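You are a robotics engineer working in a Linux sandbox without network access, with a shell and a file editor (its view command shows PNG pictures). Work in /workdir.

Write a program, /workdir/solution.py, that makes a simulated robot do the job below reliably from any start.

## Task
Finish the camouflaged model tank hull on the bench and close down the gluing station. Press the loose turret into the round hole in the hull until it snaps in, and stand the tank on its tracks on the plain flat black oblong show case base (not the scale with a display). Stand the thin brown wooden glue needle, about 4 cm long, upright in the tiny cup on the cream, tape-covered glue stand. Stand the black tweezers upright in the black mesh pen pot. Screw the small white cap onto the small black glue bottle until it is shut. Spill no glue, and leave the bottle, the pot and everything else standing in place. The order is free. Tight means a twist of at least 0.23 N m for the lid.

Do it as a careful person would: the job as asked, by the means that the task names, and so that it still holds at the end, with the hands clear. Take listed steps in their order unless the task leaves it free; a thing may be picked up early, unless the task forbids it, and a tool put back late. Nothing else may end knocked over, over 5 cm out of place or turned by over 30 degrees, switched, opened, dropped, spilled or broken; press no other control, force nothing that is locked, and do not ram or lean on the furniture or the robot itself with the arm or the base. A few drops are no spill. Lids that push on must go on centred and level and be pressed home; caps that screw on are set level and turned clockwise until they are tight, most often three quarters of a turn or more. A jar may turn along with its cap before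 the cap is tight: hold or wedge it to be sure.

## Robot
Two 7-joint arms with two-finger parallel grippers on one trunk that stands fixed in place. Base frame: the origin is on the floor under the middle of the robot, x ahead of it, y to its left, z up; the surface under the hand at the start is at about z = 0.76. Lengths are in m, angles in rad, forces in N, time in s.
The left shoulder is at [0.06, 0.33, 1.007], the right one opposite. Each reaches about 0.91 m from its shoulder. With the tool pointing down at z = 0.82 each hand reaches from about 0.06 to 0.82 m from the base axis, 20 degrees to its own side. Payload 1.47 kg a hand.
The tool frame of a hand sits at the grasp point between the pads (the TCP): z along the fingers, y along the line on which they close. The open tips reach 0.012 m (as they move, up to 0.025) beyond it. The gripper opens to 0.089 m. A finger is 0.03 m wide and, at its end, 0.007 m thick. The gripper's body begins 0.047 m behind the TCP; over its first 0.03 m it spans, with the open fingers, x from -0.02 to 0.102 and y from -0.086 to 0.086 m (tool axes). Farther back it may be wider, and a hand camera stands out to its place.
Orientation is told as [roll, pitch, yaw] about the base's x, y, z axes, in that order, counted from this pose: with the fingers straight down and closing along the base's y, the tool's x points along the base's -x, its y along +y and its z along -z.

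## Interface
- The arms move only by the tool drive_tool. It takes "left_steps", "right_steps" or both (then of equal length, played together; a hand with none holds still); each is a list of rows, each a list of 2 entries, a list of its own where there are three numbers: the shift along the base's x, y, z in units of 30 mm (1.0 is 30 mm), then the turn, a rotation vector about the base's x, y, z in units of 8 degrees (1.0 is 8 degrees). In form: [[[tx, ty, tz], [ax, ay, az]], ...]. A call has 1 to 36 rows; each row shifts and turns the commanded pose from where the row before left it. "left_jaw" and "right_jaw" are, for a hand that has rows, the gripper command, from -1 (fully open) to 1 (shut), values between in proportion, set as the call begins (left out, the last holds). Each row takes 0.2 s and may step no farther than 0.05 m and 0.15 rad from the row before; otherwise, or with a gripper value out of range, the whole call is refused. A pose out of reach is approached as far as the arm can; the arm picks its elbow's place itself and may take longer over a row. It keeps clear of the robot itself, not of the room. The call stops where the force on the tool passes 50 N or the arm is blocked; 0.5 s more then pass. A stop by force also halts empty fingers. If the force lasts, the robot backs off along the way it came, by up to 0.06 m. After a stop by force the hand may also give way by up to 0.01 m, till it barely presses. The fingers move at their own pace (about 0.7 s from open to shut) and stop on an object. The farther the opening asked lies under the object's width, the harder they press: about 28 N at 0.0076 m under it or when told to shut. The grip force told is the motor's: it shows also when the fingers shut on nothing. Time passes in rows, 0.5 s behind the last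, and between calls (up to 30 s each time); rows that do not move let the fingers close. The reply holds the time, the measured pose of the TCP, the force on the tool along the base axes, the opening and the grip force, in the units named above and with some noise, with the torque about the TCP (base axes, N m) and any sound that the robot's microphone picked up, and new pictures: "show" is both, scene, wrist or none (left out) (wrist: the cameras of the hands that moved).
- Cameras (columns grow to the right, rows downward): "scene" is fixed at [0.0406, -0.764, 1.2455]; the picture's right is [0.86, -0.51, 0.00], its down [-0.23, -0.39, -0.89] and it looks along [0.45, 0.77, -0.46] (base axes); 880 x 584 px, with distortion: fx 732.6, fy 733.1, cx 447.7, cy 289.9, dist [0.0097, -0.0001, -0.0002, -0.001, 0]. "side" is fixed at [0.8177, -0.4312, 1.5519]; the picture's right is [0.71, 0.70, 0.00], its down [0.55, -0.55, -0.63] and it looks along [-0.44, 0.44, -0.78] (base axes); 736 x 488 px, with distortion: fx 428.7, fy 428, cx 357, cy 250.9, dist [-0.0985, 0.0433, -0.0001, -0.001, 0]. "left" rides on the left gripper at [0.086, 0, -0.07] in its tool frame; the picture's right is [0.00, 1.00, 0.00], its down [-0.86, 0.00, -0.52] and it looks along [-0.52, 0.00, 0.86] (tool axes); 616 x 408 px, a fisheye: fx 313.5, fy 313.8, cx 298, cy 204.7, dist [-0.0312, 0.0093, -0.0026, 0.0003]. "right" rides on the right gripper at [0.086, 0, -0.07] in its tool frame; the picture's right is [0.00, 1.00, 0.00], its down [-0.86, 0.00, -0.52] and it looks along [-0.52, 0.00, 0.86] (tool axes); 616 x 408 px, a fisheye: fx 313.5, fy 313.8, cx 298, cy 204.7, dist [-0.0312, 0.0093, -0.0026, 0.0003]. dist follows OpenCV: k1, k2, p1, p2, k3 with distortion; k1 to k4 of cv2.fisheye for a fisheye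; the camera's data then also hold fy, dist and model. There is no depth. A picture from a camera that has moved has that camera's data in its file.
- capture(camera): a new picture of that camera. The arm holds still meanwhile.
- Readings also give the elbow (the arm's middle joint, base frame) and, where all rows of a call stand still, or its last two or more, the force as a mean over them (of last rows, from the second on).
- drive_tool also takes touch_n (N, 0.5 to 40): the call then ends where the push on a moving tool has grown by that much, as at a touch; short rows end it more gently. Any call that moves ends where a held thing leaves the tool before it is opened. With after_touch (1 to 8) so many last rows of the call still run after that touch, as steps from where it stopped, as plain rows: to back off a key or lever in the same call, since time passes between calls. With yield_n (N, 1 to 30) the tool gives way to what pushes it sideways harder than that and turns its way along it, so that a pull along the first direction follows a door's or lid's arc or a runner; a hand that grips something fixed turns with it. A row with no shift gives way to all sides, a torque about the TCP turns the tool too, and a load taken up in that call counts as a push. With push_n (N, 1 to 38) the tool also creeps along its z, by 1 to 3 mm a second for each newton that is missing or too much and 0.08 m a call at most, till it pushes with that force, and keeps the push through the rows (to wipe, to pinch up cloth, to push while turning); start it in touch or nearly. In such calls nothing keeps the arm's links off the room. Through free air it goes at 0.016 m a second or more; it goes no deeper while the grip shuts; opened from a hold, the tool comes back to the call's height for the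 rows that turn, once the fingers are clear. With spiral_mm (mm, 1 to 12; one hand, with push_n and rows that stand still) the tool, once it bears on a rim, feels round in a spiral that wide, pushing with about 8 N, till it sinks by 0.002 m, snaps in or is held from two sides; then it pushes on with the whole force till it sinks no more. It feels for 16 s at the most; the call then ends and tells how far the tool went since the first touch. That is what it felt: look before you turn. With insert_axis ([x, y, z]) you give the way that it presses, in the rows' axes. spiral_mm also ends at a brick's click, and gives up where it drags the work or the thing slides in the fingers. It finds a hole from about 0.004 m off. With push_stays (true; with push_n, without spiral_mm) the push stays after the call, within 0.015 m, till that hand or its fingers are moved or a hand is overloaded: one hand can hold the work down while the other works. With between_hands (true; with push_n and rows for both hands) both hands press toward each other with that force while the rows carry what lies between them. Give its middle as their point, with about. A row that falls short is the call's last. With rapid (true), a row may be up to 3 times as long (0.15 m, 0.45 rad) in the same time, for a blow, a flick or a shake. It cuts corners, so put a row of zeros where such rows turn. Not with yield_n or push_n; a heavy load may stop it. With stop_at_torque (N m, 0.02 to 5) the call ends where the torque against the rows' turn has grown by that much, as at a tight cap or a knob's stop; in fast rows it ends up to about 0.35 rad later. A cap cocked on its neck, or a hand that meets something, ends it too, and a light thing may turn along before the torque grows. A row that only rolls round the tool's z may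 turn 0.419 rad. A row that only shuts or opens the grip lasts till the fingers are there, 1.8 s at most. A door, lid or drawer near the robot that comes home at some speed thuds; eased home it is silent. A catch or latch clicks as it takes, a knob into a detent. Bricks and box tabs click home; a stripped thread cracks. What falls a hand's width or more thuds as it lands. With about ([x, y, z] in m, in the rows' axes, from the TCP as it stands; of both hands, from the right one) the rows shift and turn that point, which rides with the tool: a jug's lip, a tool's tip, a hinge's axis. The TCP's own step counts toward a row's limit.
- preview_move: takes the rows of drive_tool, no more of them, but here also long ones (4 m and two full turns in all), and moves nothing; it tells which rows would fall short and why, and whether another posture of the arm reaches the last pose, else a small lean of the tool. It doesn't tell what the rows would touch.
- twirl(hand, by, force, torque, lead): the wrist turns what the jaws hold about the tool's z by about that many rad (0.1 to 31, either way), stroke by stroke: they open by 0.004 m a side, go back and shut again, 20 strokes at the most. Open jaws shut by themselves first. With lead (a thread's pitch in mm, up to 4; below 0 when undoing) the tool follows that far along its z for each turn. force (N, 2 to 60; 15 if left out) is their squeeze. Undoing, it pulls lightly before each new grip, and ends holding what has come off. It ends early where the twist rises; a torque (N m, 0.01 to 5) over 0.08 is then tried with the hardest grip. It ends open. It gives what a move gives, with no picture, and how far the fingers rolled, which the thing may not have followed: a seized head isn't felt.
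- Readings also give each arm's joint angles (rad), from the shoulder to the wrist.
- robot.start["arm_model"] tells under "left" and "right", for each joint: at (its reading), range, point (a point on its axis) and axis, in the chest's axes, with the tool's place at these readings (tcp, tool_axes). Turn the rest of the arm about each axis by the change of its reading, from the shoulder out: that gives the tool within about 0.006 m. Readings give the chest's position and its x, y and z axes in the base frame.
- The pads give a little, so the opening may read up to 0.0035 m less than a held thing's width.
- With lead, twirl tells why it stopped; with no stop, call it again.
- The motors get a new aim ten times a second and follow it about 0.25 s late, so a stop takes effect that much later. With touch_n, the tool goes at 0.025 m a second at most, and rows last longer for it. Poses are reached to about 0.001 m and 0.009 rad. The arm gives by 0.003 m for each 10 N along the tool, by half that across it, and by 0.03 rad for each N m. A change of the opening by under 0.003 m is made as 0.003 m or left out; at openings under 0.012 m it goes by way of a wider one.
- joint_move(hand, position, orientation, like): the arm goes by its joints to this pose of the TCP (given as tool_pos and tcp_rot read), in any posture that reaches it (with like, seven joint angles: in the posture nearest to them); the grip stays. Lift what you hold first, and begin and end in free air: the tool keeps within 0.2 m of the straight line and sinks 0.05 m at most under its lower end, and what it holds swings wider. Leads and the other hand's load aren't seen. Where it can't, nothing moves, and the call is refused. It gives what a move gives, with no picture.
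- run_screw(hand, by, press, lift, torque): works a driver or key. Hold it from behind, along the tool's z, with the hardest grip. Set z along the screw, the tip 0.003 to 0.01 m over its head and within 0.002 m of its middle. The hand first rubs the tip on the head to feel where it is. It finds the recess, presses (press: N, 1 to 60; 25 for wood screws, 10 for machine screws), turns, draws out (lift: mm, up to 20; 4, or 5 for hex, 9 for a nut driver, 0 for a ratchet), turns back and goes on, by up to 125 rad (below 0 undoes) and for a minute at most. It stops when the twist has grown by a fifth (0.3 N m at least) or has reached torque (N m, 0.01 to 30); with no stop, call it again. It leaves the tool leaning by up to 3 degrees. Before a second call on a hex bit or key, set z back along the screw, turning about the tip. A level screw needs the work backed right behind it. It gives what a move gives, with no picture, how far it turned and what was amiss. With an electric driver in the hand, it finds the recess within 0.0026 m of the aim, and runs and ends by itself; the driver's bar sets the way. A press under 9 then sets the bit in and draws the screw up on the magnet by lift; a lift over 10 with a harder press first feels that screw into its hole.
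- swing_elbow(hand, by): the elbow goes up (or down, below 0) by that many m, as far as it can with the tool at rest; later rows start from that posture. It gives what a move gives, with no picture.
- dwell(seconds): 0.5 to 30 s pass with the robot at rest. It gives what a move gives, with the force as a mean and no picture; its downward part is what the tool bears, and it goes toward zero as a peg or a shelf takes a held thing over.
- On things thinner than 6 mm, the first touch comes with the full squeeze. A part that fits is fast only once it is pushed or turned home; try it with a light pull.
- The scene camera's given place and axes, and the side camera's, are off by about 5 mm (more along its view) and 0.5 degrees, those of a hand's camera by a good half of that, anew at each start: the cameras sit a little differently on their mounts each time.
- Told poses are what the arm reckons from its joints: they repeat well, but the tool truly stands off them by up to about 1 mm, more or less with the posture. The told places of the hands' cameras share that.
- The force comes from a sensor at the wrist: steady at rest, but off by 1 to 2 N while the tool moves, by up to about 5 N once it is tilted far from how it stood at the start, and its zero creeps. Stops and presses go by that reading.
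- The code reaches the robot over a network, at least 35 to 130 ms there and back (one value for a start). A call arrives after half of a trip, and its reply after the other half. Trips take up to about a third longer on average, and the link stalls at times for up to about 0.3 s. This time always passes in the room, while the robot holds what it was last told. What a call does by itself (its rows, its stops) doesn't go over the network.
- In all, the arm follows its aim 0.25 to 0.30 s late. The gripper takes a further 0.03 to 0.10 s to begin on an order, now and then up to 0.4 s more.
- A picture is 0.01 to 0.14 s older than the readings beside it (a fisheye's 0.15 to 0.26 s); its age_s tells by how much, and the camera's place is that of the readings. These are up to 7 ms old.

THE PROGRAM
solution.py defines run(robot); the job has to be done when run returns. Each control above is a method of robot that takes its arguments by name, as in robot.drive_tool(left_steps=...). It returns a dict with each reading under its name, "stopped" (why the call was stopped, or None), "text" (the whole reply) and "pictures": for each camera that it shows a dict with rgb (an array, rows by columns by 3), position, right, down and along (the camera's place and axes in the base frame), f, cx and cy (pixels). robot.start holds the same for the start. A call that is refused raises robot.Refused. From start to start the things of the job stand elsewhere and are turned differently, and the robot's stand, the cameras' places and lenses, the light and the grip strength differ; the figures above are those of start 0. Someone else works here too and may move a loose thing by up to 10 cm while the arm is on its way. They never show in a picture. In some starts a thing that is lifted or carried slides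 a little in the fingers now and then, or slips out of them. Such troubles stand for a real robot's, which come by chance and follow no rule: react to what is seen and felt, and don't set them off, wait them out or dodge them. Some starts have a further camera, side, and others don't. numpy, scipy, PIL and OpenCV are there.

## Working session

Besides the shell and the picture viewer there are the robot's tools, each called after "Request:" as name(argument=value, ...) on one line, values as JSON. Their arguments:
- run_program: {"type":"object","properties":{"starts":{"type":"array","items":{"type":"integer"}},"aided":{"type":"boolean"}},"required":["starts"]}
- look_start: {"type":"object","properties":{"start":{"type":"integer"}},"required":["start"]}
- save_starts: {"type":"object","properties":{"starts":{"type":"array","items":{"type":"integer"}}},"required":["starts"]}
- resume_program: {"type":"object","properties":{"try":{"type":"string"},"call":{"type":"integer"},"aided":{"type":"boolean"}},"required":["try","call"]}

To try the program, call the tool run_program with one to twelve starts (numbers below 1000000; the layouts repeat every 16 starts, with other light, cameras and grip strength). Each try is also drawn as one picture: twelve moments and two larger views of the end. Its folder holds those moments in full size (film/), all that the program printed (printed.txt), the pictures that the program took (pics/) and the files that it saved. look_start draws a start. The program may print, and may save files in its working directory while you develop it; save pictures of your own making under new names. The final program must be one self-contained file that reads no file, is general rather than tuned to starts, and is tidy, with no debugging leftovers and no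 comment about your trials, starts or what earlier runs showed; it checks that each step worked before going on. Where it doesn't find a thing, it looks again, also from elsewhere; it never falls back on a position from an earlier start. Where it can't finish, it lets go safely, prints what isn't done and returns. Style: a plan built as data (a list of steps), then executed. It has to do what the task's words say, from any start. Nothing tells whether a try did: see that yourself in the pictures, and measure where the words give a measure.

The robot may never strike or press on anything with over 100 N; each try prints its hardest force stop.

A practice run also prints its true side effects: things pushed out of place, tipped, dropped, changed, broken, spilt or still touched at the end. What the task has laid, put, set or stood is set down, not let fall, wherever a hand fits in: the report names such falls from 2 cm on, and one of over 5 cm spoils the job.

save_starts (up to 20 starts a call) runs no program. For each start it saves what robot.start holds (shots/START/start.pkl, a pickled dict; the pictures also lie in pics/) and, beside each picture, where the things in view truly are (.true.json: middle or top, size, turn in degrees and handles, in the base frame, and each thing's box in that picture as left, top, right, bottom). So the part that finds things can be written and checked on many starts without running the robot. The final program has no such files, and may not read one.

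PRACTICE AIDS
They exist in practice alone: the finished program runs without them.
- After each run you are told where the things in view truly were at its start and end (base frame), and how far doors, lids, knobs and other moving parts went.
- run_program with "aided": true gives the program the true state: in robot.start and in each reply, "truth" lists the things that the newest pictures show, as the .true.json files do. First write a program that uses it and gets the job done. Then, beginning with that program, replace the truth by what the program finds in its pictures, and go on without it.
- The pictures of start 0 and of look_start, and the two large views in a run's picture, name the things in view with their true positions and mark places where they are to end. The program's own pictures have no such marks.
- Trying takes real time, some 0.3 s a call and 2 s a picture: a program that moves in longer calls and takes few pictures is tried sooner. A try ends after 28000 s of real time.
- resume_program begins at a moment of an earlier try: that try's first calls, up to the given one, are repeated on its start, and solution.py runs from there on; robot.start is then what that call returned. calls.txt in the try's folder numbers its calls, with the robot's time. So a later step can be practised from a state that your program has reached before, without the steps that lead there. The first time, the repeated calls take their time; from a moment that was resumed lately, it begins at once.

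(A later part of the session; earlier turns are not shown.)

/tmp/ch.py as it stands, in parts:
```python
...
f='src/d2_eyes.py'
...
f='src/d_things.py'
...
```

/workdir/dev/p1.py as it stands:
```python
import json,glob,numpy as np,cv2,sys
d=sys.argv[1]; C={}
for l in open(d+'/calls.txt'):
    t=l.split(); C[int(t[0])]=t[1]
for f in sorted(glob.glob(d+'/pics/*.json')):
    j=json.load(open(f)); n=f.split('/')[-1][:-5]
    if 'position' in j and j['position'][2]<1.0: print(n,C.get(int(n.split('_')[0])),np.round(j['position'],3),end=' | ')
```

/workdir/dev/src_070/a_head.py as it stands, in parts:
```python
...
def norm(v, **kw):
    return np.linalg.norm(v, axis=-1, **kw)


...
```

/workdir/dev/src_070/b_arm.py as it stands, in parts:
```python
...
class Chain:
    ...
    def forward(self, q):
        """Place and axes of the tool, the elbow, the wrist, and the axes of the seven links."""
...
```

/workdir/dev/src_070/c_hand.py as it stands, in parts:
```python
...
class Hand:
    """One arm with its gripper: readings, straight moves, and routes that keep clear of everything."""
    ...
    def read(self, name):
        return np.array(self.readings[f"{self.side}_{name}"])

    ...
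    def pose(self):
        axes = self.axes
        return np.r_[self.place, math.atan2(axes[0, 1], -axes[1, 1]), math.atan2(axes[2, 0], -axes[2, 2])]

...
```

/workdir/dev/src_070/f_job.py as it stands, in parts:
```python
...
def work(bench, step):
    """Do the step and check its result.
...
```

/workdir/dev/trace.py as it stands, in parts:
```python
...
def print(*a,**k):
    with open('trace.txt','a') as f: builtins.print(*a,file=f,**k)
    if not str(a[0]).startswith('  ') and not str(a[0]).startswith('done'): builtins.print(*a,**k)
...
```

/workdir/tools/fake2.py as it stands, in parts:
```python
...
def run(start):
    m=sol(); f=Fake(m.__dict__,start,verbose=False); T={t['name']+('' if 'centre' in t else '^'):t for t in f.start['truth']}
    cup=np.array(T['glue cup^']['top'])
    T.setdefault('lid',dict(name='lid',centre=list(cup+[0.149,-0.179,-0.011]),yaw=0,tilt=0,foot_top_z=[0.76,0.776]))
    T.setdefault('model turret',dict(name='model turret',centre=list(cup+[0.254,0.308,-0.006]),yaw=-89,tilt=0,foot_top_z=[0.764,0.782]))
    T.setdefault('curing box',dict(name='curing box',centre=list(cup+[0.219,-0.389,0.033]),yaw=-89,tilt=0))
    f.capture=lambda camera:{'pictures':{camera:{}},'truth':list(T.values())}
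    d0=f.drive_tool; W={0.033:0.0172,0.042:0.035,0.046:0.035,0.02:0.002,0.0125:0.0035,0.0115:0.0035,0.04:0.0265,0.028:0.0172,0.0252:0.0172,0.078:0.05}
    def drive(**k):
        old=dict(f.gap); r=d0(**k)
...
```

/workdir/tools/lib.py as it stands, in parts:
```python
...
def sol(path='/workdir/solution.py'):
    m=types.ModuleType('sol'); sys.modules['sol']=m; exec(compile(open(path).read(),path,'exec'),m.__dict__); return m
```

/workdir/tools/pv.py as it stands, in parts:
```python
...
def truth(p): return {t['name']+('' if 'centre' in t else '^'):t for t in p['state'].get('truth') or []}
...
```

```bash
cd /workdir; cat tools/lib.py; echo -----; cat tools/fake.py; echo -----; cat tools/fakeall.sh; echo ----; cat dev/trace.py; echo ----; cat dev/truth.py; ls shots | tr '\n' ' '
```

```text
import sys,types,pickle,numpy as np
sys.path.insert(0,'/workdir/tools'); sys.path.insert(0,'/workdir/dev')
def sol(path='/workdir/solution.py'):
    m=types.ModuleType('sol'); sys.modules['sol']=m; exec(compile(open(path).read(),path,'exec'),m.__dict__); return m
-----
import pickle,sys,json,glob,copy,numpy as np
from scipy.spatial.transform import Rotation as Rot
class Fake:
    class Refused(Exception): pass
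    def __init__(s,G,start,verbose=True):
        s.G=G; s.start=pickle.load(open(f'shots/{start}/start.pkl','rb')); s.v=verbose
        T={}
        for f in glob.glob(f'shots/{start}/pics/*.true.json'):
            for t in json.load(open(f))['things']: T[t['name'],'top' in t]=t
        s.start['truth']=list(T.values())
        s.ch={h:G['Chain'](s.start['arm_model'][h],s.start['chest position']) for h in('left','right')}
        s.q={h:np.array(s.start[h+'_joint angles']) for h in s.ch}; s.gap={h:0.0888 for h in s.ch}; s.t=0; s.calls=0; s.log=[]
    def rep(s,stopped=None):
        r={'stopped':stopped,'time_s':s.t,'text':''}; s.calls+=1
        for h in s.ch:
            p,R=s.ch[h].forward(s.q[h])[:2]
            r.update({h+'_tool_pos':p.tolist(),h+'_tcp_rot':Rot.from_matrix(R@np.diag([-1.,1,-1])).as_euler('xyz').tolist(),h+'_joint angles':s.q[h].tolist(),h+'_finger_gap':s.gap[h],h+'_wrist_force':[0,0,0],h+'_moment':[0,0,0]})
        return r
    def drive_tool(s,**k):
        for h in s.ch:
            if h+'_jaw' in k: s.gap[h]=0.0444*(1-k[h+'_jaw'])
            if h+'_steps' in k:
                p,R=s.ch[h].forward(s.q[h])[:2]; path=[]; ab=np.array(k.get('about',[0.,0,0]))
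                for a,b in k[h+'_steps']:
                    assert np.linalg.norm(a)*0.03<=0.05 and np.linalg.norm(b)*np.radians(8)<=0.15,(a,b)
                    D=Rot.from_rotvec(np.array(b)*np.radians(8)).as_matrix(); p=p+np.array(a)*0.03+ab-D@ab; ab=D@ab; R=D@R
                    path.append([*p,np.arctan2(R[0,1],-R[1,1]),np.arctan2(R[2,0],-R[2,2])])
                tr,miss=s.ch[h].follow(s.q[h],np.array(path+path[-1:]*2)); s.q[h]=tr[-1]; s.t+=0.2*len(path)+0.6
                if s.v and len(path)>3: print('   drive',h,len(path),np.round(path[-1],3),np.round(tr[-1],2),'leeway',s.ch[h].leeway(tr).min().round(2))
        return s.rep('touch' if 'touch_n' in k and False else None)
    def joint_move(s,hand,position,orientation,like):
        s.q[hand]=np.array(like); s.t+=2; s.log.append((hand,like))
        if s.v: print('   jmove',hand,np.round(position,3),np.round(like,2))
        return s.rep()
    def preview_move(s,**k):
        assert len(list(k.values())[0])<=36; return {}
    def dwell(s,seconds): return s.rep()
    def capture(s,camera): return {'pictures':{camera:{}},'truth':[]}
if __name__=='__main__':
    import os; G={'__name__':'sol'}; import types; m=types.ModuleType('sol'); sys.modules['sol']=m; G=m.__dict__; exec(compile(open('solution.py').read(),'solution.py','exec'),G)
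    f=Fake(G,int(sys.argv[1])); os.makedirs('/tmp/fk',exist_ok=True); os.chdir('/tmp/fk'); G['run'](f)
-----
#!/bin/bash
cd /workdir; export OMP_NUM_THREADS=1; python tools/fake2.py 0 1 2 3 4 5 6 7 > /tmp/fa.txt 2>&1 &
python tools/fake2.py 8 9 10 11 12 13 14 15 > /tmp/fb.txt 2>&1; wait; grep -h "START\|setback\|not done\|Error" /tmp/fa.txt /tmp/fb.txt
----

# ---- development: trace
import builtins
def print(*a,**k):
    with open('trace.txt','a') as f: builtins.print(*a,file=f,**k)
    if not str(a[0]).startswith('  ') and not str(a[0]).startswith('done'): builtins.print(*a,**k)
def _trace():
    v0=Hand.travel
    def travel(self,room,route):
        r=v0(self,room,route)
        if not r: print('   barred',self.side,route.by_joints,np.round(route.way.poses[0],3),self.readings.get('text','')[:200] if not route.by_joints else '')
        elif abs(self.joints-route.trail[12 if route.by_joints else 36]).max()>0.4: print('   posture off',np.round(self.joints,2),np.round(route.trail[12 if route.by_joints else 36],2))
        return r
    Hand.travel=travel
    def pp(p): return '%s %s'%(np.round(p[:3],4),np.round(p[3:]/DEG))
    r0=Bench.reach
    def reach(self,ways,*touching,then=None):
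        t=time.process_time(); w=r0(self,ways,*touching,then=then)
        print('   reach',touching,w.hand.side,pp(w.poses[0]),'->',pp(w.poses[-1]) if len(w.poses)>1 else '','cost %.1f cpu %.1f t %.0f'%(w.cost,time.process_time()-t,w.hand.readings['time_s']))
        if w.hand.hold and SHOOT: w.hand.picture()
        return w
    Bench.reach=reach
    t0=Hand.touch
    ln0=Hand.line
    def line(self,*poses,step=None,**k):
        F=self.read('wrist_force'); r=ln0(self,*poses,step=step,**k)
        if step==0.0025: print('   peck',pp(self.pose),'dF %.1f'%(self.read('wrist_force')-F)[2])
        return r
    Hand.line=line
    def touch(self,pose,force=3.0,step=0.002):
        r=t0(self,pose,force,step); print('   touch',r,pp(self.pose),'aim z %.4f'%pose[2],'F',self.read('wrist_force'),'gap',self.gap); return r
    Hand.touch=touch
    p0=Hand.press
    def press(self,rows,force):
        r=p0(self,rows,force); print('   press',pp(self.pose),'F',self.read('wrist_force')); return r
    Hand.press=press
    c0=Hand.call
    def call(self,control,**k):
        r=c0(self,control,**k)
        if r.get('stopped') and 'as was asked' not in r['stopped']: print('   STOPPED',control,r['stopped'],pp(self.pose),'t %.0f'%r['time_s'])
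        if r.get('heard'): print('   heard',r['heard'],'t %.0f'%r['time_s'])
        return r
    Hand.call=call
    li0=Hand.lift
    def lift(self):
        r=li0(self); print('   lift',r); return r
    Hand.lift=lift
    g0=Hand.set_gap
    def set_gap(self,gap):
        g0(self,gap)
        if gap==0: print('   shut',self.side,self.gap,pp(self.pose),'F',self.read('wrist_force'))
    Hand.set_gap=set_gap
    N=[0]; last={}; now={}
    def picture(hand):
        hand.call('dwell',seconds=0.5); rep=hand.robot.capture(camera=hand.side); d=dict(rep['pictures'][hand.side])
        d['state']={k:v for k,v in hand.readings.items() if k not in('pictures','text','arm_model')}; d['state']['truth']=rep.get('truth'); d['side']=hand.side; d['held']=hand.hold.name if hand.hold else None
        if 'rgb' in d: pickle.dump(d,open('%03d_%s.pkl'%(N[0],'held' if hand.hold else 'v'),'wb'))
        T={t['name']+('' if 'centre' in t else '^'):t for t in rep.get('truth') or []}; now.update(T)
        for k,t in T.items():
            if 'centre' in t and 'yaw' in t and not any(w in k for w in('wheel','stowage','hatch','scrap','card')):
                o=last.get(k)
                if o and (norm(np.subtract(o['centre'],t['centre']))>0.0025 or abs(wrap((o['yaw']-t['yaw'])*DEG))>0.07): print('      [%d t=%.0f] %s: %s %s -> %s %s tilt %s'%(N[0],hand.readings['time_s'],k,o['centre'],o['yaw'],t['centre'],t['yaw'],t['tilt'])); last[k]=t
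                elif not o: last[k]=t
        N[0]+=1
        return d
    Hand.picture=picture
    def versus(name,seen):
        t=true_ref(now,name)
        if not seen: return 'None'
        return '%s %.0f'%(np.round(seen.place[:2],4),seen.angle/DEG)+(' err %s %.1f'%(np.round((seen.place-t.place)[:2]*1e3,1),wrap(seen.angle-t.angle)/DEG*(LOOKS[name].turns>1)) if t else '')
    global found,located
    f0,l0,th0=found,located,Look.thing; score=[0]
    def thing(self,s,*a): score[0]=s.score; return th0(self,s,*a)
    Look.thing=thing
    def base(forms): return min(forms,key=len)
    def found(forms,views,room,vain):
        r=f0(forms,views,room,vain); print('   found',r.form if r else forms,'%.2f'%score[0],versus(base(forms),r)); return r
    def located(forms,view,expected):
        r=l0(forms,view,expected); print('   located [%d]'%(N[0]-1),r.form if r else forms,'%.2f'%score[0] if r else [[round(s.score,2) for s in LOOKS[n].sightings(view,expected.spot,0.03,3)] for n in forms],versus(base(forms),r)); return r
    global handy_places
    h0=handy_places
    def handy_places(b,n):
        t=time.process_time(); r=h0(b,n); print('   handy cpu %.1f'%(time.process_time()-t),[(round(float(c),1),*np.round(x.place[:2],2).tolist(),round(x.angle/DEG)) for c,x in r[:6]]); return r
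    global twist
    w0=twist
    def twist(h,a):
        r=w0(h,a); print('   twist %.3f'%r); return r
SHOOT=False
_trace()
----

# ---- development: eyes that use the truth
import pickle, time
def true_thing(T,name):
    def g(n): return T.get(n)
    def xy(t,z): return level(t.get('centre',t.get('top')),z)
    if name=='cap' and g('lid'):
        t=g('lid'); return Thing(xy(t,t['foot_top_z'][0])) if t['tilt']<10 else None
    if name in('bottle','capped bottle') and g('lens glue bottle'): return Thing(xy(g('lens glue bottle'),BENCH))
    if name=='turret' and g('model turret'):
        t=g('model turret'); a=(t['yaw']-90)*DEG; return Thing(xy(t,t['foot_top_z'][0])-0.026*compass(a),a) if t['tilt']<12 else None
    if name in('hull','tank') and g('model tank hull'):
        t=g('model tank hull'); a=(t['yaw']-90)*DEG; return Thing(xy(t,t['foot_top_z'][0])+0.0035*compass(a),a) if t['tilt']<12 else None
    if name in('case','tank on its base'):
        t=g('show case') or g('case^')
        if t: return Thing(xy(t,BENCH),(t['yaw']+90)*DEG)
    if name=='tweezers' and g('black tweezers'):
        t=g('black tweezers'); return Thing(xy(t,t['foot_top_z'][0]),t['yaw']*DEG) if BENCH-0.005<t['centre'][2]<0.79 else None
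    if name=='needle' and g('glue needle'):
        t=g('glue needle'); return Thing(xy(t,t['foot_top_z'][0]),(t['yaw']+90)*DEG) if BENCH-0.005<t['centre'][2]<0.79 else None
    if name in('pot','filled pot'):
        t=g('pen pot') or g('pen pot^')
        if t and (name=='pot' or g('black tweezers') and norm(xy(g('black tweezers'),0)-xy(t,0))<0.04): return Thing(xy(t,BENCH))
    if name in('cup','filled cup') and g('glue cup^'):
        t=g('glue cup^')
        if name=='cup' or g('glue needle') and norm(xy(g('glue needle'),0)-xy(t,0))<0.008 and g('glue needle')['centre'][2]>0.79: return Thing(xy(t,t['top'][2]))
    if name=='stand':
        t=g('taped glue stand')
        if t: return Thing(xy(t,BENCH),t['yaw']*DEG)
        if g('glue cup^'): return Thing(xy(g('glue cup^'),BENCH)+[-0.004,0.002,0],-97*DEG)
    if name=='curing box':
        if g('curing box'): return Thing(xy(g('curing box'),BENCH),math.pi)
        if g('curing box power switch'): return Thing(xy(g('curing box power switch'),BENCH)+[0.055,-0.065,0],math.pi)
def true_ref(T,n):
    t=true_thing(T,n)
    if t is None: return t
    if n=='needle': return Thing(t.point(-0.01125),t.angle)
    if n=='curing box': return Thing(t.spread(np.array([0.055,-0.065,0])),t.angle)
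    if n in('cup','filled cup'): return Thing(t.place+[0.0021,-0.0003,0],0)
    return t
0 1 10 100 1003 11 12 13 14 15 16 17 2 3 4 5 54321 6 7 777777 8 9 
```

```bash
cd /workdir; cat > tools/mkw.sh <<'E'
#!/bin/bash
cd /workdir; cat src/a_head.py src/b_arm.py src/c_hand.py src/d_things.py src/d2_eyes.py src/e_bench.py src/f_job.py dev/truth.py > /tmp/work.py; python -m py_compile /tmp/work.py
E
chmod +x tools/mkw.sh; tools/mkw.sh
python3 - <<'E'
s=open('/workdir/tools/fake2.py').read()
s=s.replace("m=sol();","m=sol('/tmp/work.py');")
s=s.replace("    os.makedirs('/tmp/fk'","""    v0=m.Hand.travel
    def travel(h,room,route):
        p0=h.place; n0=len(f.log); q0=h.joints; r=v0(h,room,route)
        if h.hold:
            if route.by_joints and r:
                P=np.array([p0]+[h.chain.forward(np.array(q))[0] for _,q in f.log[n0:]]+[h.place])
            else: P=np.array(route.keys[:4])[:,:3]
            print('CARRY',start,h.hold.name,h.side,'ok' if r else 'barred','JOINTS' if route.by_joints else 'direct','len %.2f level %.2f top %.2f cost %.1f'%(m.norm(np.diff(P,axis=0)).sum(),m.norm(np.diff(P[:,:2],axis=0)).sum(),P[:,2].max(),route.cost),'tilt %.0f'%(h.hold.pose[4]/m.DEG),np.round(P[0],2),np.round(P[-1],2))
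        return r
    m.Hand.travel=travel
    os.makedirs('/tmp/fk'""")
open('/workdir/tools/fake4.py','w').write(s)
E
export OMP_NUM_THREADS=1; time (python tools/fake4.py 0 1 2 3 4 5 6 7 > /tmp/fa.txt 2>&1 & python tools/fake4.py 8 9 10 11 12 13 14 15 > /tmp/fb.txt 2>&1; wait); grep -h "START\|setback\|not done\|Error\|CARRY" /tmp/fa.txt /tmp/fb.txt
```

```text
CARRY 0 cap right ok direct len 0.28 level 0.23 top 0.88 cost 1.7 tilt 0 [ 0.48 -0.22  0.79] [ 0.66 -0.09  0.88]
CARRY 0 tweezers right ok direct len 0.56 level 0.38 top 1.01 cost 3.1 tilt 38 [ 0.24 -0.23  0.79] [ 0.62 -0.23  1.01]
CARRY 0 needle right ok direct len 0.24 level 0.19 top 0.86 cost 1.2 tilt 63 [0.25 0.12 0.78] [ 0.34 -0.04  0.86]
CARRY 0 turret left ok direct len 0.36 level 0.31 top 0.83 cost 1.7 tilt 0 [0.61 0.27 0.79] [0.36 0.07 0.83]
CARRY 0 tank right ok direct len 0.18 level 0.12 top 0.85 cost 1.1 tilt 0 [0.36 0.07 0.81] [0.32 0.19 0.84]
START 0 cpu 37 calls 190 jmoves 15 time 345
CARRY 1 cap right ok direct len 0.21 level 0.15 top 0.88 cost 1.2 tilt 0 [ 0.48 -0.27  0.79] [ 0.62 -0.21  0.88]
CARRY 1 tweezers right ok JOINTS len 0.84 level 0.55 top 1.14 cost 7.7 tilt 12 [ 0.22 -0.22  0.78] [ 0.64 -0.32  1.  ]
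CARRY 1 needle right ok direct len 0.24 level 0.19 top 0.86 cost 1.3 tilt 63 [0.25 0.07 0.78] [ 0.34 -0.09  0.86]
CARRY 1 turret left ok direct len 0.36 level 0.31 top 0.83 cost 1.6 tilt 0 [0.61 0.22 0.79] [0.35 0.04 0.83]
CARRY 1 tank right ok direct len 0.18 level 0.13 top 0.85 cost 1.0 tilt 0 [0.35 0.04 0.81] [0.33 0.17 0.84]
START 1 cpu 28 calls 204 jmoves 28 time 361
CARRY 2 cap right ok direct len 0.37 level 0.30 top 0.88 cost 1.8 tilt -0 [ 0.53 -0.22  0.79] [0.49 0.08 0.88]
CARRY 2 tweezers left ok direct len 0.46 level 0.31 top 1.00 cost 4.5 tilt 12 [ 0.3  -0.26  0.78] [ 0.61 -0.26  1.  ]
CARRY 2 needle right ok direct len 0.24 level 0.19 top 0.86 cost 1.4 tilt 63 [0.3  0.12 0.78] [ 0.39 -0.04  0.86]
CARRY 2 turret left ok direct len 0.48 level 0.34 top 0.88 cost 2.2 tilt 0 [0.66 0.27 0.79] [0.39 0.05 0.83]
CARRY 2 tank left ok direct len 0.22 level 0.17 top 0.85 cost 1.4 tilt -0 [0.39 0.05 0.81] [0.3  0.19 0.84]
START 2 cpu 30 calls 207 jmoves 30 time 378
CARRY 3 cap right ok direct len 0.14 level 0.05 top 0.88 cost 0.7 tilt 0 [ 0.48 -0.22  0.79] [ 0.44 -0.2   0.88]
CARRY 3 tweezers left ok direct len 0.58 level 0.43 top 1.00 cost 3.0 tilt 0 [ 0.22 -0.18  0.78] [ 0.65 -0.21  1.  ]
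CARRY 3 needle right ok direct len 0.24 level 0.19 top 0.86 cost 1.2 tilt 63 [0.25 0.13 0.78] [ 0.34 -0.04  0.86]
CARRY 3 turret left ok direct len 0.33 level 0.28 top 0.83 cost 2.4 tilt -0 [0.61 0.27 0.79] [0.37 0.13 0.83]
CARRY 3 tank left ok direct len 0.15 level 0.10 top 0.85 cost 1.2 tilt 0 [0.37 0.13 0.81] [0.33 0.22 0.84]
START 3 cpu 26 calls 182 jmoves 11 time 338
CARRY 4 cap right ok direct len 0.14 level 0.05 top 0.88 cost 0.8 tilt -0 [ 0.53 -0.22  0.79] [ 0.54 -0.17  0.88]
CARRY 4 tweezers right ok direct len 0.43 level 0.27 top 1.00 cost 2.4 tilt 0 [ 0.37 -0.26  0.78] [ 0.64 -0.2   1.  ]
CARRY 4 needle right ok direct len 0.24 level 0.19 top 0.86 cost 1.2 tilt 63 [0.3  0.12 0.78] [ 0.39 -0.04  0.86]
CARRY 4 turret left ok direct len 0.35 level 0.30 top 0.83 cost 2.2 tilt 0 [0.66 0.27 0.79] [0.41 0.1  0.83]
CARRY 4 tank left ok direct len 0.18 level 0.12 top 0.85 cost 1.2 tilt -0 [0.41 0.1  0.81] [0.38 0.22 0.84]
START 4 cpu 28 calls 206 jmoves 30 time 375
CARRY 5 cap right ok direct len 0.16 level 0.09 top 0.88 cost 0.9 tilt -0 [ 0.53 -0.17  0.79] [ 0.48 -0.09  0.88]
CARRY 5 tweezers right ok direct len 0.45 level 0.31 top 1.00 cost 2.7 tilt 12 [ 0.33 -0.2   0.78] [ 0.64 -0.18  1.  ]
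CARRY 5 needle right ok direct len 0.23 level 0.19 top 0.85 cost 2.6 tilt 49 [0.3  0.17 0.78] [0.4  0.01 0.85]
CARRY 5 turret left ok direct len 0.39 level 0.34 top 0.83 cost 1.8 tilt -0 [0.66 0.32 0.79] [0.39 0.1  0.83]
CARRY 5 tank right ok direct len 0.21 level 0.16 top 0.85 cost 1.2 tilt -0 [0.39 0.1  0.81] [0.31 0.23 0.84]
START 5 cpu 32 calls 179 jmoves 8 time 327
CARRY 6 cap right ok direct len 0.19 level 0.14 top 0.88 cost 1.0 tilt 0 [ 0.53 -0.17  0.79] [ 0.41 -0.24  0.88]
CARRY 6 tweezers left ok direct len 0.56 level 0.42 top 1.00 cost 3.0 tilt -12 [ 0.27 -0.12  0.78] [ 0.69 -0.18  1.  ]
CARRY 6 needle right ok direct len 0.23 level 0.19 top 0.85 cost 2.6 tilt 49 [0.3  0.18 0.78] [0.4  0.01 0.85]
CARRY 6 turret left ok direct len 0.24 level 0.19 top 0.83 cost 1.7 tilt -0 [0.66 0.32 0.79] [0.51 0.21 0.83]
CARRY 6 tank left ok direct len 0.19 level 0.14 top 0.85 cost 1.5 tilt 0 [0.51 0.21 0.81] [0.38 0.26 0.84]
START 6 cpu 32 calls 188 jmoves 16 time 348
CARRY 7 cap right ok direct len 0.16 level 0.07 top 0.88 cost 1.1 tilt 0 [ 0.48 -0.22  0.79] [ 0.45 -0.16  0.88]
CARRY 7 tweezers left ok direct len 0.55 level 0.41 top 1.00 cost 2.8 tilt 0 [ 0.22 -0.18  0.78] [ 0.63 -0.19  1.  ]
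CARRY 7 needle right ok direct len 0.24 level 0.19 top 0.86 cost 1.3 tilt 63 [0.25 0.13 0.78] [ 0.34 -0.04  0.86]
CARRY 7 turret left ok direct len 0.32 level 0.27 top 0.83 cost 2.4 tilt -0 [0.61 0.27 0.79] [0.37 0.13 0.83]
CARRY 7 tank right ok direct len 0.20 level 0.15 top 0.85 cost 1.2 tilt 0 [0.37 0.13 0.81] [0.28 0.24 0.84]
START 7 cpu 28 calls 184 jmoves 13 time 342
CARRY 8 cap right ok direct len 0.14 level 0.04 top 0.88 cost 1.4 tilt 0 [ 0.53 -0.22  0.79] [ 0.54 -0.26  0.88]
CARRY 8 tweezers right ok JOINTS len 1.13 level 0.65 top 1.31 cost 7.7 tilt 25 [ 0.25 -0.27  0.79] [ 0.69 -0.25  1.  ]
CARRY 8 needle right ok direct len 0.24 level 0.19 top 0.86 cost 1.2 tilt 63 [0.3  0.12 0.78] [ 0.39 -0.04  0.86]
CARRY 8 turret left ok direct len 0.33 level 0.28 top 0.83 cost 1.7 tilt -0 [0.66 0.27 0.79] [0.43 0.11 0.83]
CARRY 8 tank left ok direct len 0.18 level 0.13 top 0.85 cost 1.0 tilt 0 [0.43 0.11 0.81] [0.38 0.22 0.84]
START 8 cpu 29 calls 208 jmoves 32 time 374
CARRY 9 cap right ok direct len 0.15 level 0.06 top 0.88 cost 0.9 tilt 0 [ 0.53 -0.22  0.79] [ 0.56 -0.16  0.88]
CARRY 9 tweezers right ok direct len 0.47 level 0.32 top 1.01 cost 2.4 tilt 38 [ 0.38 -0.26  0.79] [ 0.7  -0.25  1.01]
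CARRY 9 needle right ok direct len 0.24 level 0.19 top 0.86 cost 1.2 tilt 63 [0.3  0.12 0.78] [ 0.39 -0.04  0.86]
CARRY 9 turret left ok direct len 0.36 level 0.32 top 0.83 cost 2.1 tilt -0 [0.66 0.27 0.79] [0.41 0.07 0.83]
CARRY 9 tank left ok direct len 0.20 level 0.15 top 0.85 cost 1.4 tilt 0 [0.41 0.07 0.81] [0.38 0.22 0.84]
START 9 cpu 34 calls 190 jmoves 17 time 347
CARRY 10 cap right ok direct len 0.16 level 0.07 top 0.88 cost 0.9 tilt -0 [ 0.48 -0.17  0.79] [ 0.53 -0.12  0.88]
CARRY 10 tweezers left ok direct len 0.58 level 0.44 top 1.00 cost 3.1 tilt -12 [ 0.22 -0.12  0.78] [ 0.65 -0.18  1.  ]
CARRY 10 needle left ok direct len 0.25 level 0.20 top 0.86 cost 4.5 tilt 57 [0.25 0.18 0.78] [0.34 0.   0.86]
CARRY 10 turret left ok direct len 0.37 level 0.32 top 0.83 cost 2.3 tilt -0 [0.61 0.32 0.79] [0.33 0.15 0.83]
CARRY 10 tank left ok direct len 0.18 level 0.13 top 0.85 cost 2.1 tilt 0 [0.33 0.15 0.81] [0.32 0.28 0.84]
START 10 cpu 28 calls 217 jmoves 40 time 385
CARRY 11 cap right ok direct len 0.30 level 0.25 top 0.88 cost 1.7 tilt -0 [ 0.48 -0.22  0.79] [ 0.25 -0.13  0.88]
CARRY 11 tweezers right ok JOINTS len 1.09 level 0.75 top 1.22 cost 7.5 tilt 50 [ 0.21 -0.24  0.78] [ 0.6  -0.21  1.01]
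CARRY 11 needle right ok direct len 0.24 level 0.19 top 0.86 cost 1.2 tilt 63 [0.25 0.13 0.78] [ 0.34 -0.04  0.86]
CARRY 11 turret left ok direct len 0.38 level 0.33 top 0.83 cost 2.3 tilt -0 [0.61 0.27 0.79] [0.33 0.09 0.83]
CARRY 11 tank right ok direct len 0.23 level 0.18 top 0.85 cost 1.9 tilt -0 [0.33 0.09 0.81] [0.25 0.24 0.84]
START 11 cpu 39 calls 195 jmoves 22 time 359
CARRY 12 cap right ok direct len 0.20 level 0.15 top 0.88 cost 1.4 tilt -0 [ 0.48 -0.22  0.79] [ 0.62 -0.16  0.88]
CARRY 12 tweezers right ok direct len 0.53 level 0.38 top 1.01 cost 2.5 tilt 38 [ 0.26 -0.2   0.79] [ 0.64 -0.25  1.01]
CARRY 12 needle right ok direct len 0.24 level 0.19 top 0.86 cost 1.2 tilt 63 [0.25 0.13 0.78] [ 0.34 -0.04  0.86]
CARRY 12 turret left ok direct len 0.39 level 0.34 top 0.83 cost 1.8 tilt 0 [0.61 0.27 0.79] [0.34 0.05 0.83]
CARRY 12 tank left ok direct len 0.20 level 0.15 top 0.85 cost 1.5 tilt 0 [0.34 0.05 0.81] [0.35 0.2  0.84]
START 12 cpu 40 calls 190 jmoves 16 time 340
CARRY 13 cap right ok direct len 0.15 level 0.06 top 0.88 cost 1.8 tilt 0 [ 0.48 -0.17  0.79] [ 0.51 -0.22  0.88]
CARRY 13 tweezers right ok direct len 0.56 level 0.37 top 1.00 cost 5.0 tilt 0 [ 0.26 -0.25  0.78] [ 0.63 -0.19  1.  ]
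CARRY 13 needle left ok direct len 0.25 level 0.20 top 0.86 cost 4.5 tilt 57 [0.25 0.18 0.78] [0.34 0.   0.86]
CARRY 13 turret left ok direct len 0.32 level 0.28 top 0.83 cost 2.0 tilt -0 [0.61 0.32 0.79] [0.39 0.15 0.83]
CARRY 13 tank left ok direct len 0.21 level 0.15 top 0.85 cost 2.2 tilt 0 [0.39 0.15 0.81] [0.31 0.27 0.84]
START 13 cpu 24 calls 215 jmoves 37 time 375
CARRY 14 cap right ok direct len 0.17 level 0.10 top 0.88 cost 1.2 tilt 0 [ 0.48 -0.17  0.79] [ 0.41 -0.24  0.88]
CARRY 14 tweezers left ok direct len 0.54 level 0.40 top 1.00 cost 3.2 tilt 25 [ 0.2  -0.16  0.79] [ 0.59 -0.21  1.  ]
CARRY 14 needle left ok direct len 0.25 level 0.20 top 0.86 cost 4.5 tilt 57 [0.25 0.17 0.78] [0.34 0.   0.86]
CARRY 14 turret left ok direct len 0.28 level 0.23 top 0.83 cost 1.9 tilt 0 [0.61 0.32 0.79] [0.43 0.17 0.83]
CARRY 14 tank right ok direct len 0.24 level 0.19 top 0.85 cost 1.5 tilt 0 [0.43 0.17 0.81] [0.26 0.25 0.84]
START 14 cpu 33 calls 209 jmoves 33 time 379
CARRY 15 cap right ok direct len 0.19 level 0.12 top 0.88 cost 1.1 tilt -0 [ 0.48 -0.22  0.79] [ 0.4  -0.31  0.88]
CARRY 15 tweezers right ok direct len 0.43 level 0.28 top 1.01 cost 2.4 tilt 38 [ 0.27 -0.24  0.79] [ 0.56 -0.25  1.01]
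CARRY 15 needle right ok direct len 0.24 level 0.19 top 0.86 cost 1.2 tilt 63 [0.25 0.12 0.78] [ 0.34 -0.04  0.86]
CARRY 15 turret left ok direct len 0.31 level 0.26 top 0.83 cost 1.4 tilt -0 [0.61 0.27 0.79] [0.42 0.09 0.83]
CARRY 15 tank right ok direct len 0.25 level 0.20 top 0.85 cost 1.3 tilt 0 [0.42 0.09 0.81] [0.28 0.23 0.84]
START 15 cpu 26 calls 185 jmoves 13 time 337
real	4m16.298s
user	8m8.648s
sys	0m6.477s
```

```bash
cd /workdir; for s in 62 69 70; do echo "== $s"; grep -n "needle\|cup" runs/068_start$s/trace.txt | head -24 | cut -c1-200; awk '/done: stand the tweezers/{f=1} f{print; n++} n>26{exit}' runs/068_start$s/trace.txt | cut -c1-200; done; ls runs/068_start62 | head -60 | tr '\n' ' '
```

```text
== 62
19:   found cup 0.92 [0.3317 0.0062] 0
23:   found needle 0.65 [0.2602 0.1729] 0
84:   located [20] needle 0.89 [0.261  0.1737] -0
87:   located [21] cup 0.97 [0.3329 0.0081] 0
89:   reach ('needle',) left [0.223  0.1737 0.8261] [-0. 31.] -> [0.2487 0.1737 0.7861] [-0. 57.] cost 2.5 cpu 0.6 t 331
90:   located [22] needle 1.00 [0.2619 0.1741] -0
93:setback, stand the needle in the glue cup: the fingers shut to 0.0000 m, which is not the needle
96:   located [23] ['needle'] [[]] None
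109:   found needle 0.80 [0.2679 0.0863] -2
111:   located [34] needle 0.87 [0.2697 0.0864] -4
114:   located [35] cup 0.97 [0.3328 0.0094] 0
115:   reach ('needle',) right [0.2318 0.0891 0.8261] [-4. 31.] -> [0.2548 0.0875 0.7846] [-4. 63.] cost 0.3 cpu 1.0 t 443
116:   located [36] needle 0.93 [0.2695 0.0869] -4
119:   reach ('cup',) right [0.3496 0.0094 0.8568] [  0. -18.] -> [0.3486 0.0094 0.8248] [  0. -18.] cost 0.0 cpu 0.8 t 459
121:   located [37] filled cup 1.00 [0.3256 0.0092] 0
122:done: stand the needle in the glue cup
done: stand the tweezers in the pen pot
   reach () right [ 0.3  -0.44  1.12] [90. 31.] ->  cost 0.0 cpu 0.1 t 298
   reach () left [0.2871 0.1997 0.8261] [225.  31.] ->  cost 0.0 cpu 0.3 t 302
   located [20] needle 0.89 [0.261  0.1737] -0
   reach () left [0.3  0.44 1.12] [225.  31.] ->  cost 0.0 cpu 0.1 t 307
   reach () left [0.2936 0.0062 0.8451] [ 0. 31.] ->  cost 1.0 cpu 0.3 t 317
   located [21] cup 0.97 [0.3329 0.0081] 0
   posture off [ 1.02 -0.15  0.63  2.92  2.24 -0.58 -0.68] [ 0.49 -0.25  1.11  2.88  2.42 -0.49 -0.89]
   reach ('needle',) left [0.223  0.1737 0.8261] [-0. 31.] -> [0.2487 0.1737 0.7861] [-0. 57.] cost 2.5 cpu 0.6 t 331
   located [22] needle 1.00 [0.2619 0.1741] -0
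   touch True [0.2498 0.1745 0.786 ] [-0. 57.] aim z 0.7821 F [ 0.6 -0.7  1.2] gap 0.0119
   shut left 0.0 [0.2501 0.1752 0.7854] [-0. 57.] F [-1.4  0.2  6.5]
setback, stand the needle in the glue cup: the fingers shut to 0.0000 m, which is not the needle
   reach () left [0.3  0.44 1.12] [135.  31.] ->  cost 0.0 cpu 0.2 t 361
   reach () left [0.2619 0.1361 0.8261] [90. 31.] ->  cost 0.0 cpu 0.2 t 366
   located [23] ['needle'] [[]] None
   reach () left [0.31   0.272  0.9761] [90. 31.] ->  cost 0.0 cpu 0.1 t 370
   reach () left [0.49   0.422  0.9761] [90. 31.] ->  cost 0.0 cpu 0.1 t 374
   reach () left [0.5731 0.2831 0.9761] [45. 31.] ->  cost 0.0 cpu 0.1 t 378
   reach () left [0.5531 0.0731 0.9761] [45. 31.] ->  cost 0.0 cpu 0.1 t 382
   reach () left [0.2831 0.0731 0.9761] [45. 31.] ->  cost 0.0 cpu 0.1 t 386
   reach () left [0.3  0.44 1.12] [90. 31.] ->  cost 0.0 cpu 0.1 t 391
   reach () right [ 0.31   -0.348   0.9761] [90. 31.] ->  cost 0.0 cpu 0.1 t 394
   reach () right [ 0.49   -0.498   0.9761] [90. 31.] ->  cost 0.0 cpu 0.1 t 397
   reach () right [ 0.6    -0.348   0.9761] [90. 31.] ->  cost 0.0 cpu 0.1 t 401
   reach () right [ 0.58   -0.138   0.9761] [90. 31.] ->  cost 0.0 cpu 0.1 t 405
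   reach () right [ 0.3369 -0.1269  0.9761] [135.  31.] ->  cost 0.0 cpu 0.1 t 409
== 69
19:   found cup 0.87 [0.3858 0.0091] 0
23:   found needle 0.60 [0.3106 0.1734] -1
84:   located [20] ['needle'] [[]] None
97:   found needle 0.87 [0.2945 0.0847] -4
99:   located [31] needle 1.00 [0.2949 0.0853] -4
102:   located [32] cup 0.99 [0.3834 0.0083] 0
103:   reach ('needle',) right [0.2571 0.0882 0.8261] [-4. 31.] -> [0.2801 0.0864 0.7846] [-4. 63.] cost 0.3 cpu 1.5 t 356
104:   located [33] needle 0.92 [0.2958 0.0857] -5
107:   reach ('cup',) right [0.3999 0.0082 0.8575] [  0. -18.] -> [0.3989 0.0082 0.8255] [  0. -18.] cost 0.0 cpu 0.8 t 372
109:   located [34] filled cup 1.00 [0.3754 0.007 ] 0
110:done: stand the needle in the glue cup
done: stand the tweezers in the pen pot
   reach () right [ 0.3  -0.44  1.12] [270.  31.] ->  cost 0.0 cpu 0.1 t 276
   reach () left [0.3374 0.2002 0.8261] [225.  31.] ->  cost 0.0 cpu 0.2 t 280
   located [20] ['needle'] [[]] None
   reach () left [0.3369 0.3369 0.9761] [225.  31.] ->  cost 0.0 cpu 0.1 t 284
   reach () left [0.4631 0.4869 0.9761] [315.  31.] ->  cost 0.0 cpu 0.1 t 289
   reach () left [0.5731 0.3369 0.9761] [315.  31.] ->  cost 0.0 cpu 0.1 t 293
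   reach () left [0.5531 0.1269 0.9761] [315.  31.] ->  cost 0.0 cpu 0.1 t 296
   reach () left [0.3369 0.1269 0.9761] [225.  31.] ->  cost 0.0 cpu 0.1 t 302
   reach () left [0.3  0.44 1.12] [225.  31.] ->  cost 0.0 cpu 0.1 t 307
   reach () right [ 0.31   -0.272   0.9761] [270.  31.] ->  cost 0.0 cpu 0.1 t 309
   reach () right [ 0.49   -0.422   0.9761] [270.  31.] ->  cost 0.0 cpu 0.1 t 313
   reach () right [ 0.5731 -0.2831  0.9761] [315.  31.] ->  cost 0.0 cpu 0.1 t 317
   reach () right [ 0.5531 -0.0731  0.9761] [315.  31.] ->  cost 0.0 cpu 0.1 t 321
   reach () right [ 0.2831 -0.0731  0.9761] [315.  31.] ->  cost 0.0 cpu 0.1 t 325
   reach () right [ 0.3  -0.44  1.12] [270.  31.] ->  cost 0.0 cpu 0.1 t 330
   found needle 0.87 [0.2945 0.0847] -4
   reach () left [0.3213 0.1116 0.8261] [225.  31.] ->  cost 0.0 cpu 0.3 t 336
   located [31] needle 1.00 [0.2949 0.0853] -4
   reach () left [0.3  0.44 1.12] [225.  31.] ->  cost 0.0 cpu 0.1 t 341
   reach () right [0.3478 0.0091 0.8451] [ 0. 31.] ->  cost 0.0 cpu 0.3 t 348
   located [32] cup 0.99 [0.3834 0.0083] 0
   reach ('needle',) right [0.2571 0.0882 0.8261] [-4. 31.] -> [0.2801 0.0864 0.7846] [-4. 63.] cost 0.3 cpu 1.5 t 356
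   located [33] needle 0.92 [0.2958 0.0857] -5
   touch True [0.2827 0.0851 0.7846] [-5. 63.] aim z 0.7806 F [-0.9 -0.3  0.3] gap 0.0125
   shut right 0.0036 [0.2832 0.0849 0.7843] [-5. 63.] F [-0.8 -2.5  7. ]
   reach ('cup',) right [0.3999 0.0082 0.8575] [  0. -18.] -> [0.3989 0.0082 0.8255] [  0. -18.] cost 0.0 cpu 0.8 t 372
== 70
19:   found cup 0.87 [0.3821 0.0096] 0
23:   found needle 0.76 [0.3109 0.1773] 1
84:   located [20] needle 0.96 [0.3119 0.1752] -0
87:   located [21] cup 0.94 [0.3821 0.0091] 0
89:   reach ('needle',) left [0.2739 0.1753 0.8261] [-0. 31.] -> [0.2996 0.1752 0.7861] [-0. 57.] cost 2.5 cpu 1.0 t 315
90:   located [22] needle 1.00 [0.3119 0.175 ] -1
91:setback, stand the needle in the glue cup: the left arm was at the end of its reach
94:   located [23] needle 0.87 [0.3118 0.1746] 0
97:   reach ('needle',) left [0.3498 0.1748 0.8261] [180.  31.] -> [0.3156 0.1746 0.789 ] [180.  38.] cost 4.0 cpu 7.9 t 365
98:   located [24] needle 1.00 [0.3113 0.1751] -0
104:   located [25] needle 1.00 [0.3801 0.1305] -360
107:   located [26] cup 0.99 [0.3827 0.009 ] 0
108:   reach ('needle',) right [0.3421 0.1305 0.8261] [-360.   31.] -> [0.3652 0.1305 0.7846] [-360.   63.] cost 0.3 cpu 0.6 t 411
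109:   located [27] needle 1.00 [0.3807 0.1304] -359
112:   reach ('cup',) right [0.3986 0.009  0.8613] [  0. -18.] -> [0.3976 0.009  0.8293] [  0. -18.] cost 0.0 cpu 0.7 t 427
114:   located [28] filled cup 1.00 [0.3756 0.0077] 0
115:done: stand the needle in the glue cup
done: stand the tweezers in the pen pot
   reach () left [0.3  0.44 1.12] [270.  31.] ->  cost 0.0 cpu 0.1 t 289
   reach () left [0.3378 0.2042 0.8261] [225.  31.] ->  cost 0.0 cpu 0.3 t 292
   located [20] needle 0.96 [0.3119 0.1752] -0
   reach () left [0.3  0.44 1.12] [225.  31.] ->  cost 0.0 cpu 0.1 t 297
   reach () left [0.409  0.0365 0.8451] [225.  31.] ->  cost 1.0 cpu 0.3 t 303
   located [21] cup 0.94 [0.3821 0.0091] 0
   posture off [ 0.76 -0.13  0.63  2.9   2.04 -0.51 -0.73] [ 0.14 -0.28  1.19  2.85  2.33 -0.37 -1.05]
   reach ('needle',) left [0.2739 0.1753 0.8261] [-0. 31.] -> [0.2996 0.1752 0.7861] [-0. 57.] cost 2.5 cpu 1.0 t 315
   located [22] needle 1.00 [0.3119 0.175 ] -1
setback, stand the needle in the glue cup: the left arm was at the end of its reach
   reach () left [0.3  0.44 1.12] [135.  31.] ->  cost 0.0 cpu 0.2 t 332
   reach () left [0.3119 0.137  0.8261] [90. 31.] ->  cost 0.0 cpu 0.2 t 338
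   located [23] needle 0.87 [0.3118 0.1746] 0
   reach () left [0.3  0.44 1.12] [90. 31.] ->  cost 0.0 cpu 0.1 t 343
   handy cpu 3.8 [(3.6, 0.38, 0.13, 0), (4.1, 0.38, 0.13, 45), (4.5, 0.44, 0.14, 135), (4.6, 0.38, 0.13, 135), (4.7, 0.44, 0.14, 0), (4.7, 0.32, 0.14, 45)]
   reach ('needle',) left [0.3498 0.1748 0.8261] [180.  31.] -> [0.3156 0.1746 0.789 ] [180.  38.] cost 4.0 cpu 7.9 t 365
   located [24] needle 1.00 [0.3113 0.1751] -0
   touch True [0.3142 0.1753 0.7888] [180.  38.] aim z 0.7850 F [0.4 0.1 0.2] gap 0.0115
   shut left 0.0037 [0.3147 0.1746 0.7886] [180.  38.] F [ 0.1 -0.4  5.1]
   reach () left [0.3834 0.13   0.8236] [180.  38.] -> [0.3834 0.13   0.7886] [180.  38.] cost 3.6 cpu 0.2 t 382
   touch True [0.3838 0.1305 0.7886] [-180.   38.] aim z 0.7736 F [ 0.6  0.1 -0.1] gap 0.0037
   reach () left [0.4183 0.1305 0.8261] [180.  31.] ->  cost 0.0 cpu 0.2 t 393
   located [25] needle 1.00 [0.3801 0.1305] -360
   reach () left [0.3  0.44 1.12] [270.  31.] ->  cost 0.0 cpu 0.2 t 402
   reach () right [0.3441 0.0091 0.8451] [ 0. 31.] ->  cost 0.0 cpu 0.3 t 407
   located [26] cup 0.99 [0.3827 0.009 ] 0
000_v.pkl 001_v.pkl 002_v.pkl 003_v.pkl 004_v.pkl 005_v.pkl 006_v.pkl 007_v.pkl 008_v.pkl 009_v.pkl 010_v.pkl 011_v.pkl 012_v.pkl 013_v.pkl 014_v.pkl 015_v.pkl 016_v.pkl 017_v.pkl 018_v.pkl 019_v.pkl 020_v.pkl 021_v.pkl 022_v.pkl 023_v.pkl 024_v.pkl 025_v.pkl 026_v.pkl 027_v.pkl 028_v.pkl 029_v.pkl 030_v.pkl 031_v.pkl 032_v.pkl 033_v.pkl 034_v.pkl 035_v.pkl 036_v.pkl 037_v.pkl 038_v.pkl 039_v.pkl 040_v.pkl 041_v.pkl 042_v.pkl 043_v.pkl 044_v.pkl 045_v.pkl 046_v.pkl 047_v.pkl 048_v.pkl 049_v.pkl 050_v.pkl calls.txt film film.png pics printed.txt solution.py trace.txt 
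```

```bash
cd /workdir; for s in 74 77 78; do echo "== $s"; python3 dev/p1.py runs/070_start$s; echo; sed -n 176,212p runs/070_start$s/calls.txt | awk '{printf "%s:%s:%s ",$1,$2,substr($4,1,5)}'; echo; done
```

```text
== 74
062_right 99.8 [ 0.475 -0.17   0.96 ] | 072_right 118.4 [ 0.529 -0.118  0.929] | 076_right 129.0 [ 0.478 -0.172  0.955] | 103_right 177.5 [ 0.532 -0.118  0.99 ] | 111_left 189.1 [ 0.532 -0.12   0.982] | 152_left 257.1 [ 0.532 -0.118  0.988] | 160_right 277.0 [ 0.224 -0.072  0.931] | 167_left 286.8 [ 0.653 -0.177  0.974] | 172_left 298.3 [ 0.226 -0.074  0.93 ] | 198_left 343.0 [0.262 0.174 0.931] | 206_left 352.6 [0.333 0.009 0.948] | 216_left 368.6 [0.261 0.175 0.93 ] | 240_left 411.1 [0.332 0.01  0.966] | 248_left 420.9 [0.611 0.318 0.934] | 260_left 436.6 [0.332 0.15  0.93 ] | 268_left 449.5 [0.61  0.318 0.934] | 288_left 476.9 [0.333 0.152 0.943] | 297_left 491.5 [0.333 0.152 0.93 ] | 322_left 525.0 [0.332 0.153 0.944] | 328_left 532.3 [0.332 0.153 0.93 ] | 339_left 546.4 [0.316 0.28  0.93 ] | 348_left 554.2 [0.333 0.151 0.93 ] | 364_left 574.2 [0.316 0.279 0.956] | 370_left 579.4 [0.316 0.279 0.956] | 376_left 586.2 [0.316 0.28  0.956] | 428_left None [0.344 0.144 0.931] | 435_left None [0.318 0.28  0.93 ] | 440_left None [0.346 0.146 0.929] | 465_left None [0.316 0.28  0.956] | 
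176:303.6:drive 177:305.2:joint 178:306.7:joint 179:308.1:joint 180:309.7:joint 181:311.2:joint 182:313.2:drive 183:314.3:dwell 184:314.3:captu 185:315.8:drive 186:318.7:drive 187:323.3:drive 188:324.1:drive 189:325.2:drive 190:328.9:drive 191:331.2:joint 192:333.5:joint 193:335.2:drive 194:336.8:drive 195:338.4:drive 196:339.4:drive 197:340.7:drive 198:343.0:drive 199:344.4:joint 200:345.9:joint 201:347.3:joint 202:348.7:joint 203:350.1:joint 204:351.5:drive 205:352.5:dwell 206:352.6:captu 207:353.0:previ 208:357.0:drive 209:357.2:previ 210:360.8:drive 211:361.6:drive 212:362.6:dwell 
== 77
062_right 100.6 [ 0.478 -0.168  0.96 ] | 075_right 128.8 [ 0.481 -0.169  0.961] | 103_right 179.4 [ 0.515 -0.221  0.988] | 117_left 200.1 [ 0.514 -0.222  0.98 ] | 161_left 269.5 [ 0.513 -0.221  0.989] | 168_right 289.8 [ 0.314 -0.252  0.93 ] | 177_right 303.2 [ 0.634 -0.197  0.975] | 185_right 318.0 [ 0.321 -0.254  0.955] | 213_left 371.0 [0.26  0.173 0.93 ] | 222_left 383.9 [0.33  0.007 0.949] | 231_left 400.6 [0.261 0.173 0.93 ] | 256_left 438.7 [0.331 0.007 0.966] | 262_left 447.3 [0.608 0.314 0.934] | 271_left 462.2 [0.391 0.146 0.93 ] | 275_left 469.9 [0.61  0.315 0.934] | 294_left 494.6 [0.392 0.145 0.944] | 301_left 505.6 [0.392 0.146 0.93 ] | 325_left None [0.392 0.146 0.944] | 331_left None [0.393 0.146 0.93 ] | 338_left None [0.314 0.271 0.929] | 342_left None [0.391 0.144 0.928] | 358_left None [0.303 0.271 0.956] | 
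176:301.1:drive 177:303.2:joint 178:305.3:joint 179:306.9:drive 180:308.0:dwell 181:308.1:captu 182:308.4:previ 183:311.6:drive 184:314.8:drive 185:318.0:joint 186:321.2:joint 187:322.6:drive 188:323.7:dwell 189:323.8:captu 190:326.4:drive 191:328.0:joint 192:329.7:joint 193:331.2:joint 194:332.8:joint 195:334.3:joint 196:336.3:drive 197:337.4:dwell 198:337.5:captu 199:339.1:drive 200:341.8:drive 201:346.4:drive 202:347.2:drive 203:352.8:drive 204:355.8:drive 205:358.1:joint 206:360.4:joint 207:362.2:drive 208:363.8:drive 209:364.8:drive 210:365.8:drive 211:367.2:drive 212:369.5:drive 
== 78
061_right 107.1 [ 0.476 -0.168  0.956] | 073_right 124.8 [ 0.414 -0.243  0.93 ] | 083_right 148.4 [ 0.48  -0.169  0.955] | 109_right 197.1 [ 0.416 -0.242  0.988] | 117_left 208.6 [ 0.416 -0.241  0.98 ] | 165_left 298.2 [ 0.416 -0.242  0.989] | 172_left 312.1 [ 0.202 -0.208  0.93 ] | 180_left 323.5 [ 0.582 -0.209  0.974] | 184_left 333.3 [ 0.203 -0.211  0.929] | 211_left 380.1 [0.26  0.176 0.929] | 220_left 392.9 [0.332 0.008 0.948] | 229_left 407.9 [0.262 0.174 0.93 ] | 253_left 448.9 [0.333 0.008 0.965] | 261_left 459.2 [0.61  0.318 0.933] | 269_left 473.1 [0.432 0.171 0.93 ] | 274_left 482.4 [0.611 0.318 0.934] | 293_left 508.0 [0.431 0.172 0.944] | 299_left 518.4 [0.432 0.172 0.93 ] | 324_left None [0.431 0.173 0.944] | 330_left None [0.431 0.174 0.93 ] | 336_right None [0.259 0.256 0.93 ] | 340_right None [0.429 0.173 0.93 ] | 355_right None [0.259 0.255 0.956] | 
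176:318.6:drive 177:319.0:previ 178:322.3:drive 179:323.4:dwell 180:323.5:captu 181:323.9:previ 182:327.1:drive 183:330.3:drive 184:333.3:joint 185:336.4:joint 186:337.8:drive 187:338.9:dwell 188:339.0:captu 189:342.4:drive 190:344.1:joint 191:345.6:joint 192:347.3:joint 193:348.9:joint 194:350.5:joint 195:352.6:drive 196:353.7:dwell 197:353.8:captu 198:355.4:drive 199:357.9:drive 200:362.7:drive 201:363.6:drive 202:364.6:drive 203:368.0:drive 204:369.6:joint 205:370.8:joint 206:372.0:joint 207:373.6:joint 208:375.1:joint 209:376.7:joint 210:378.5:drive 211:380.1:drive 212:381.2:drive 
```

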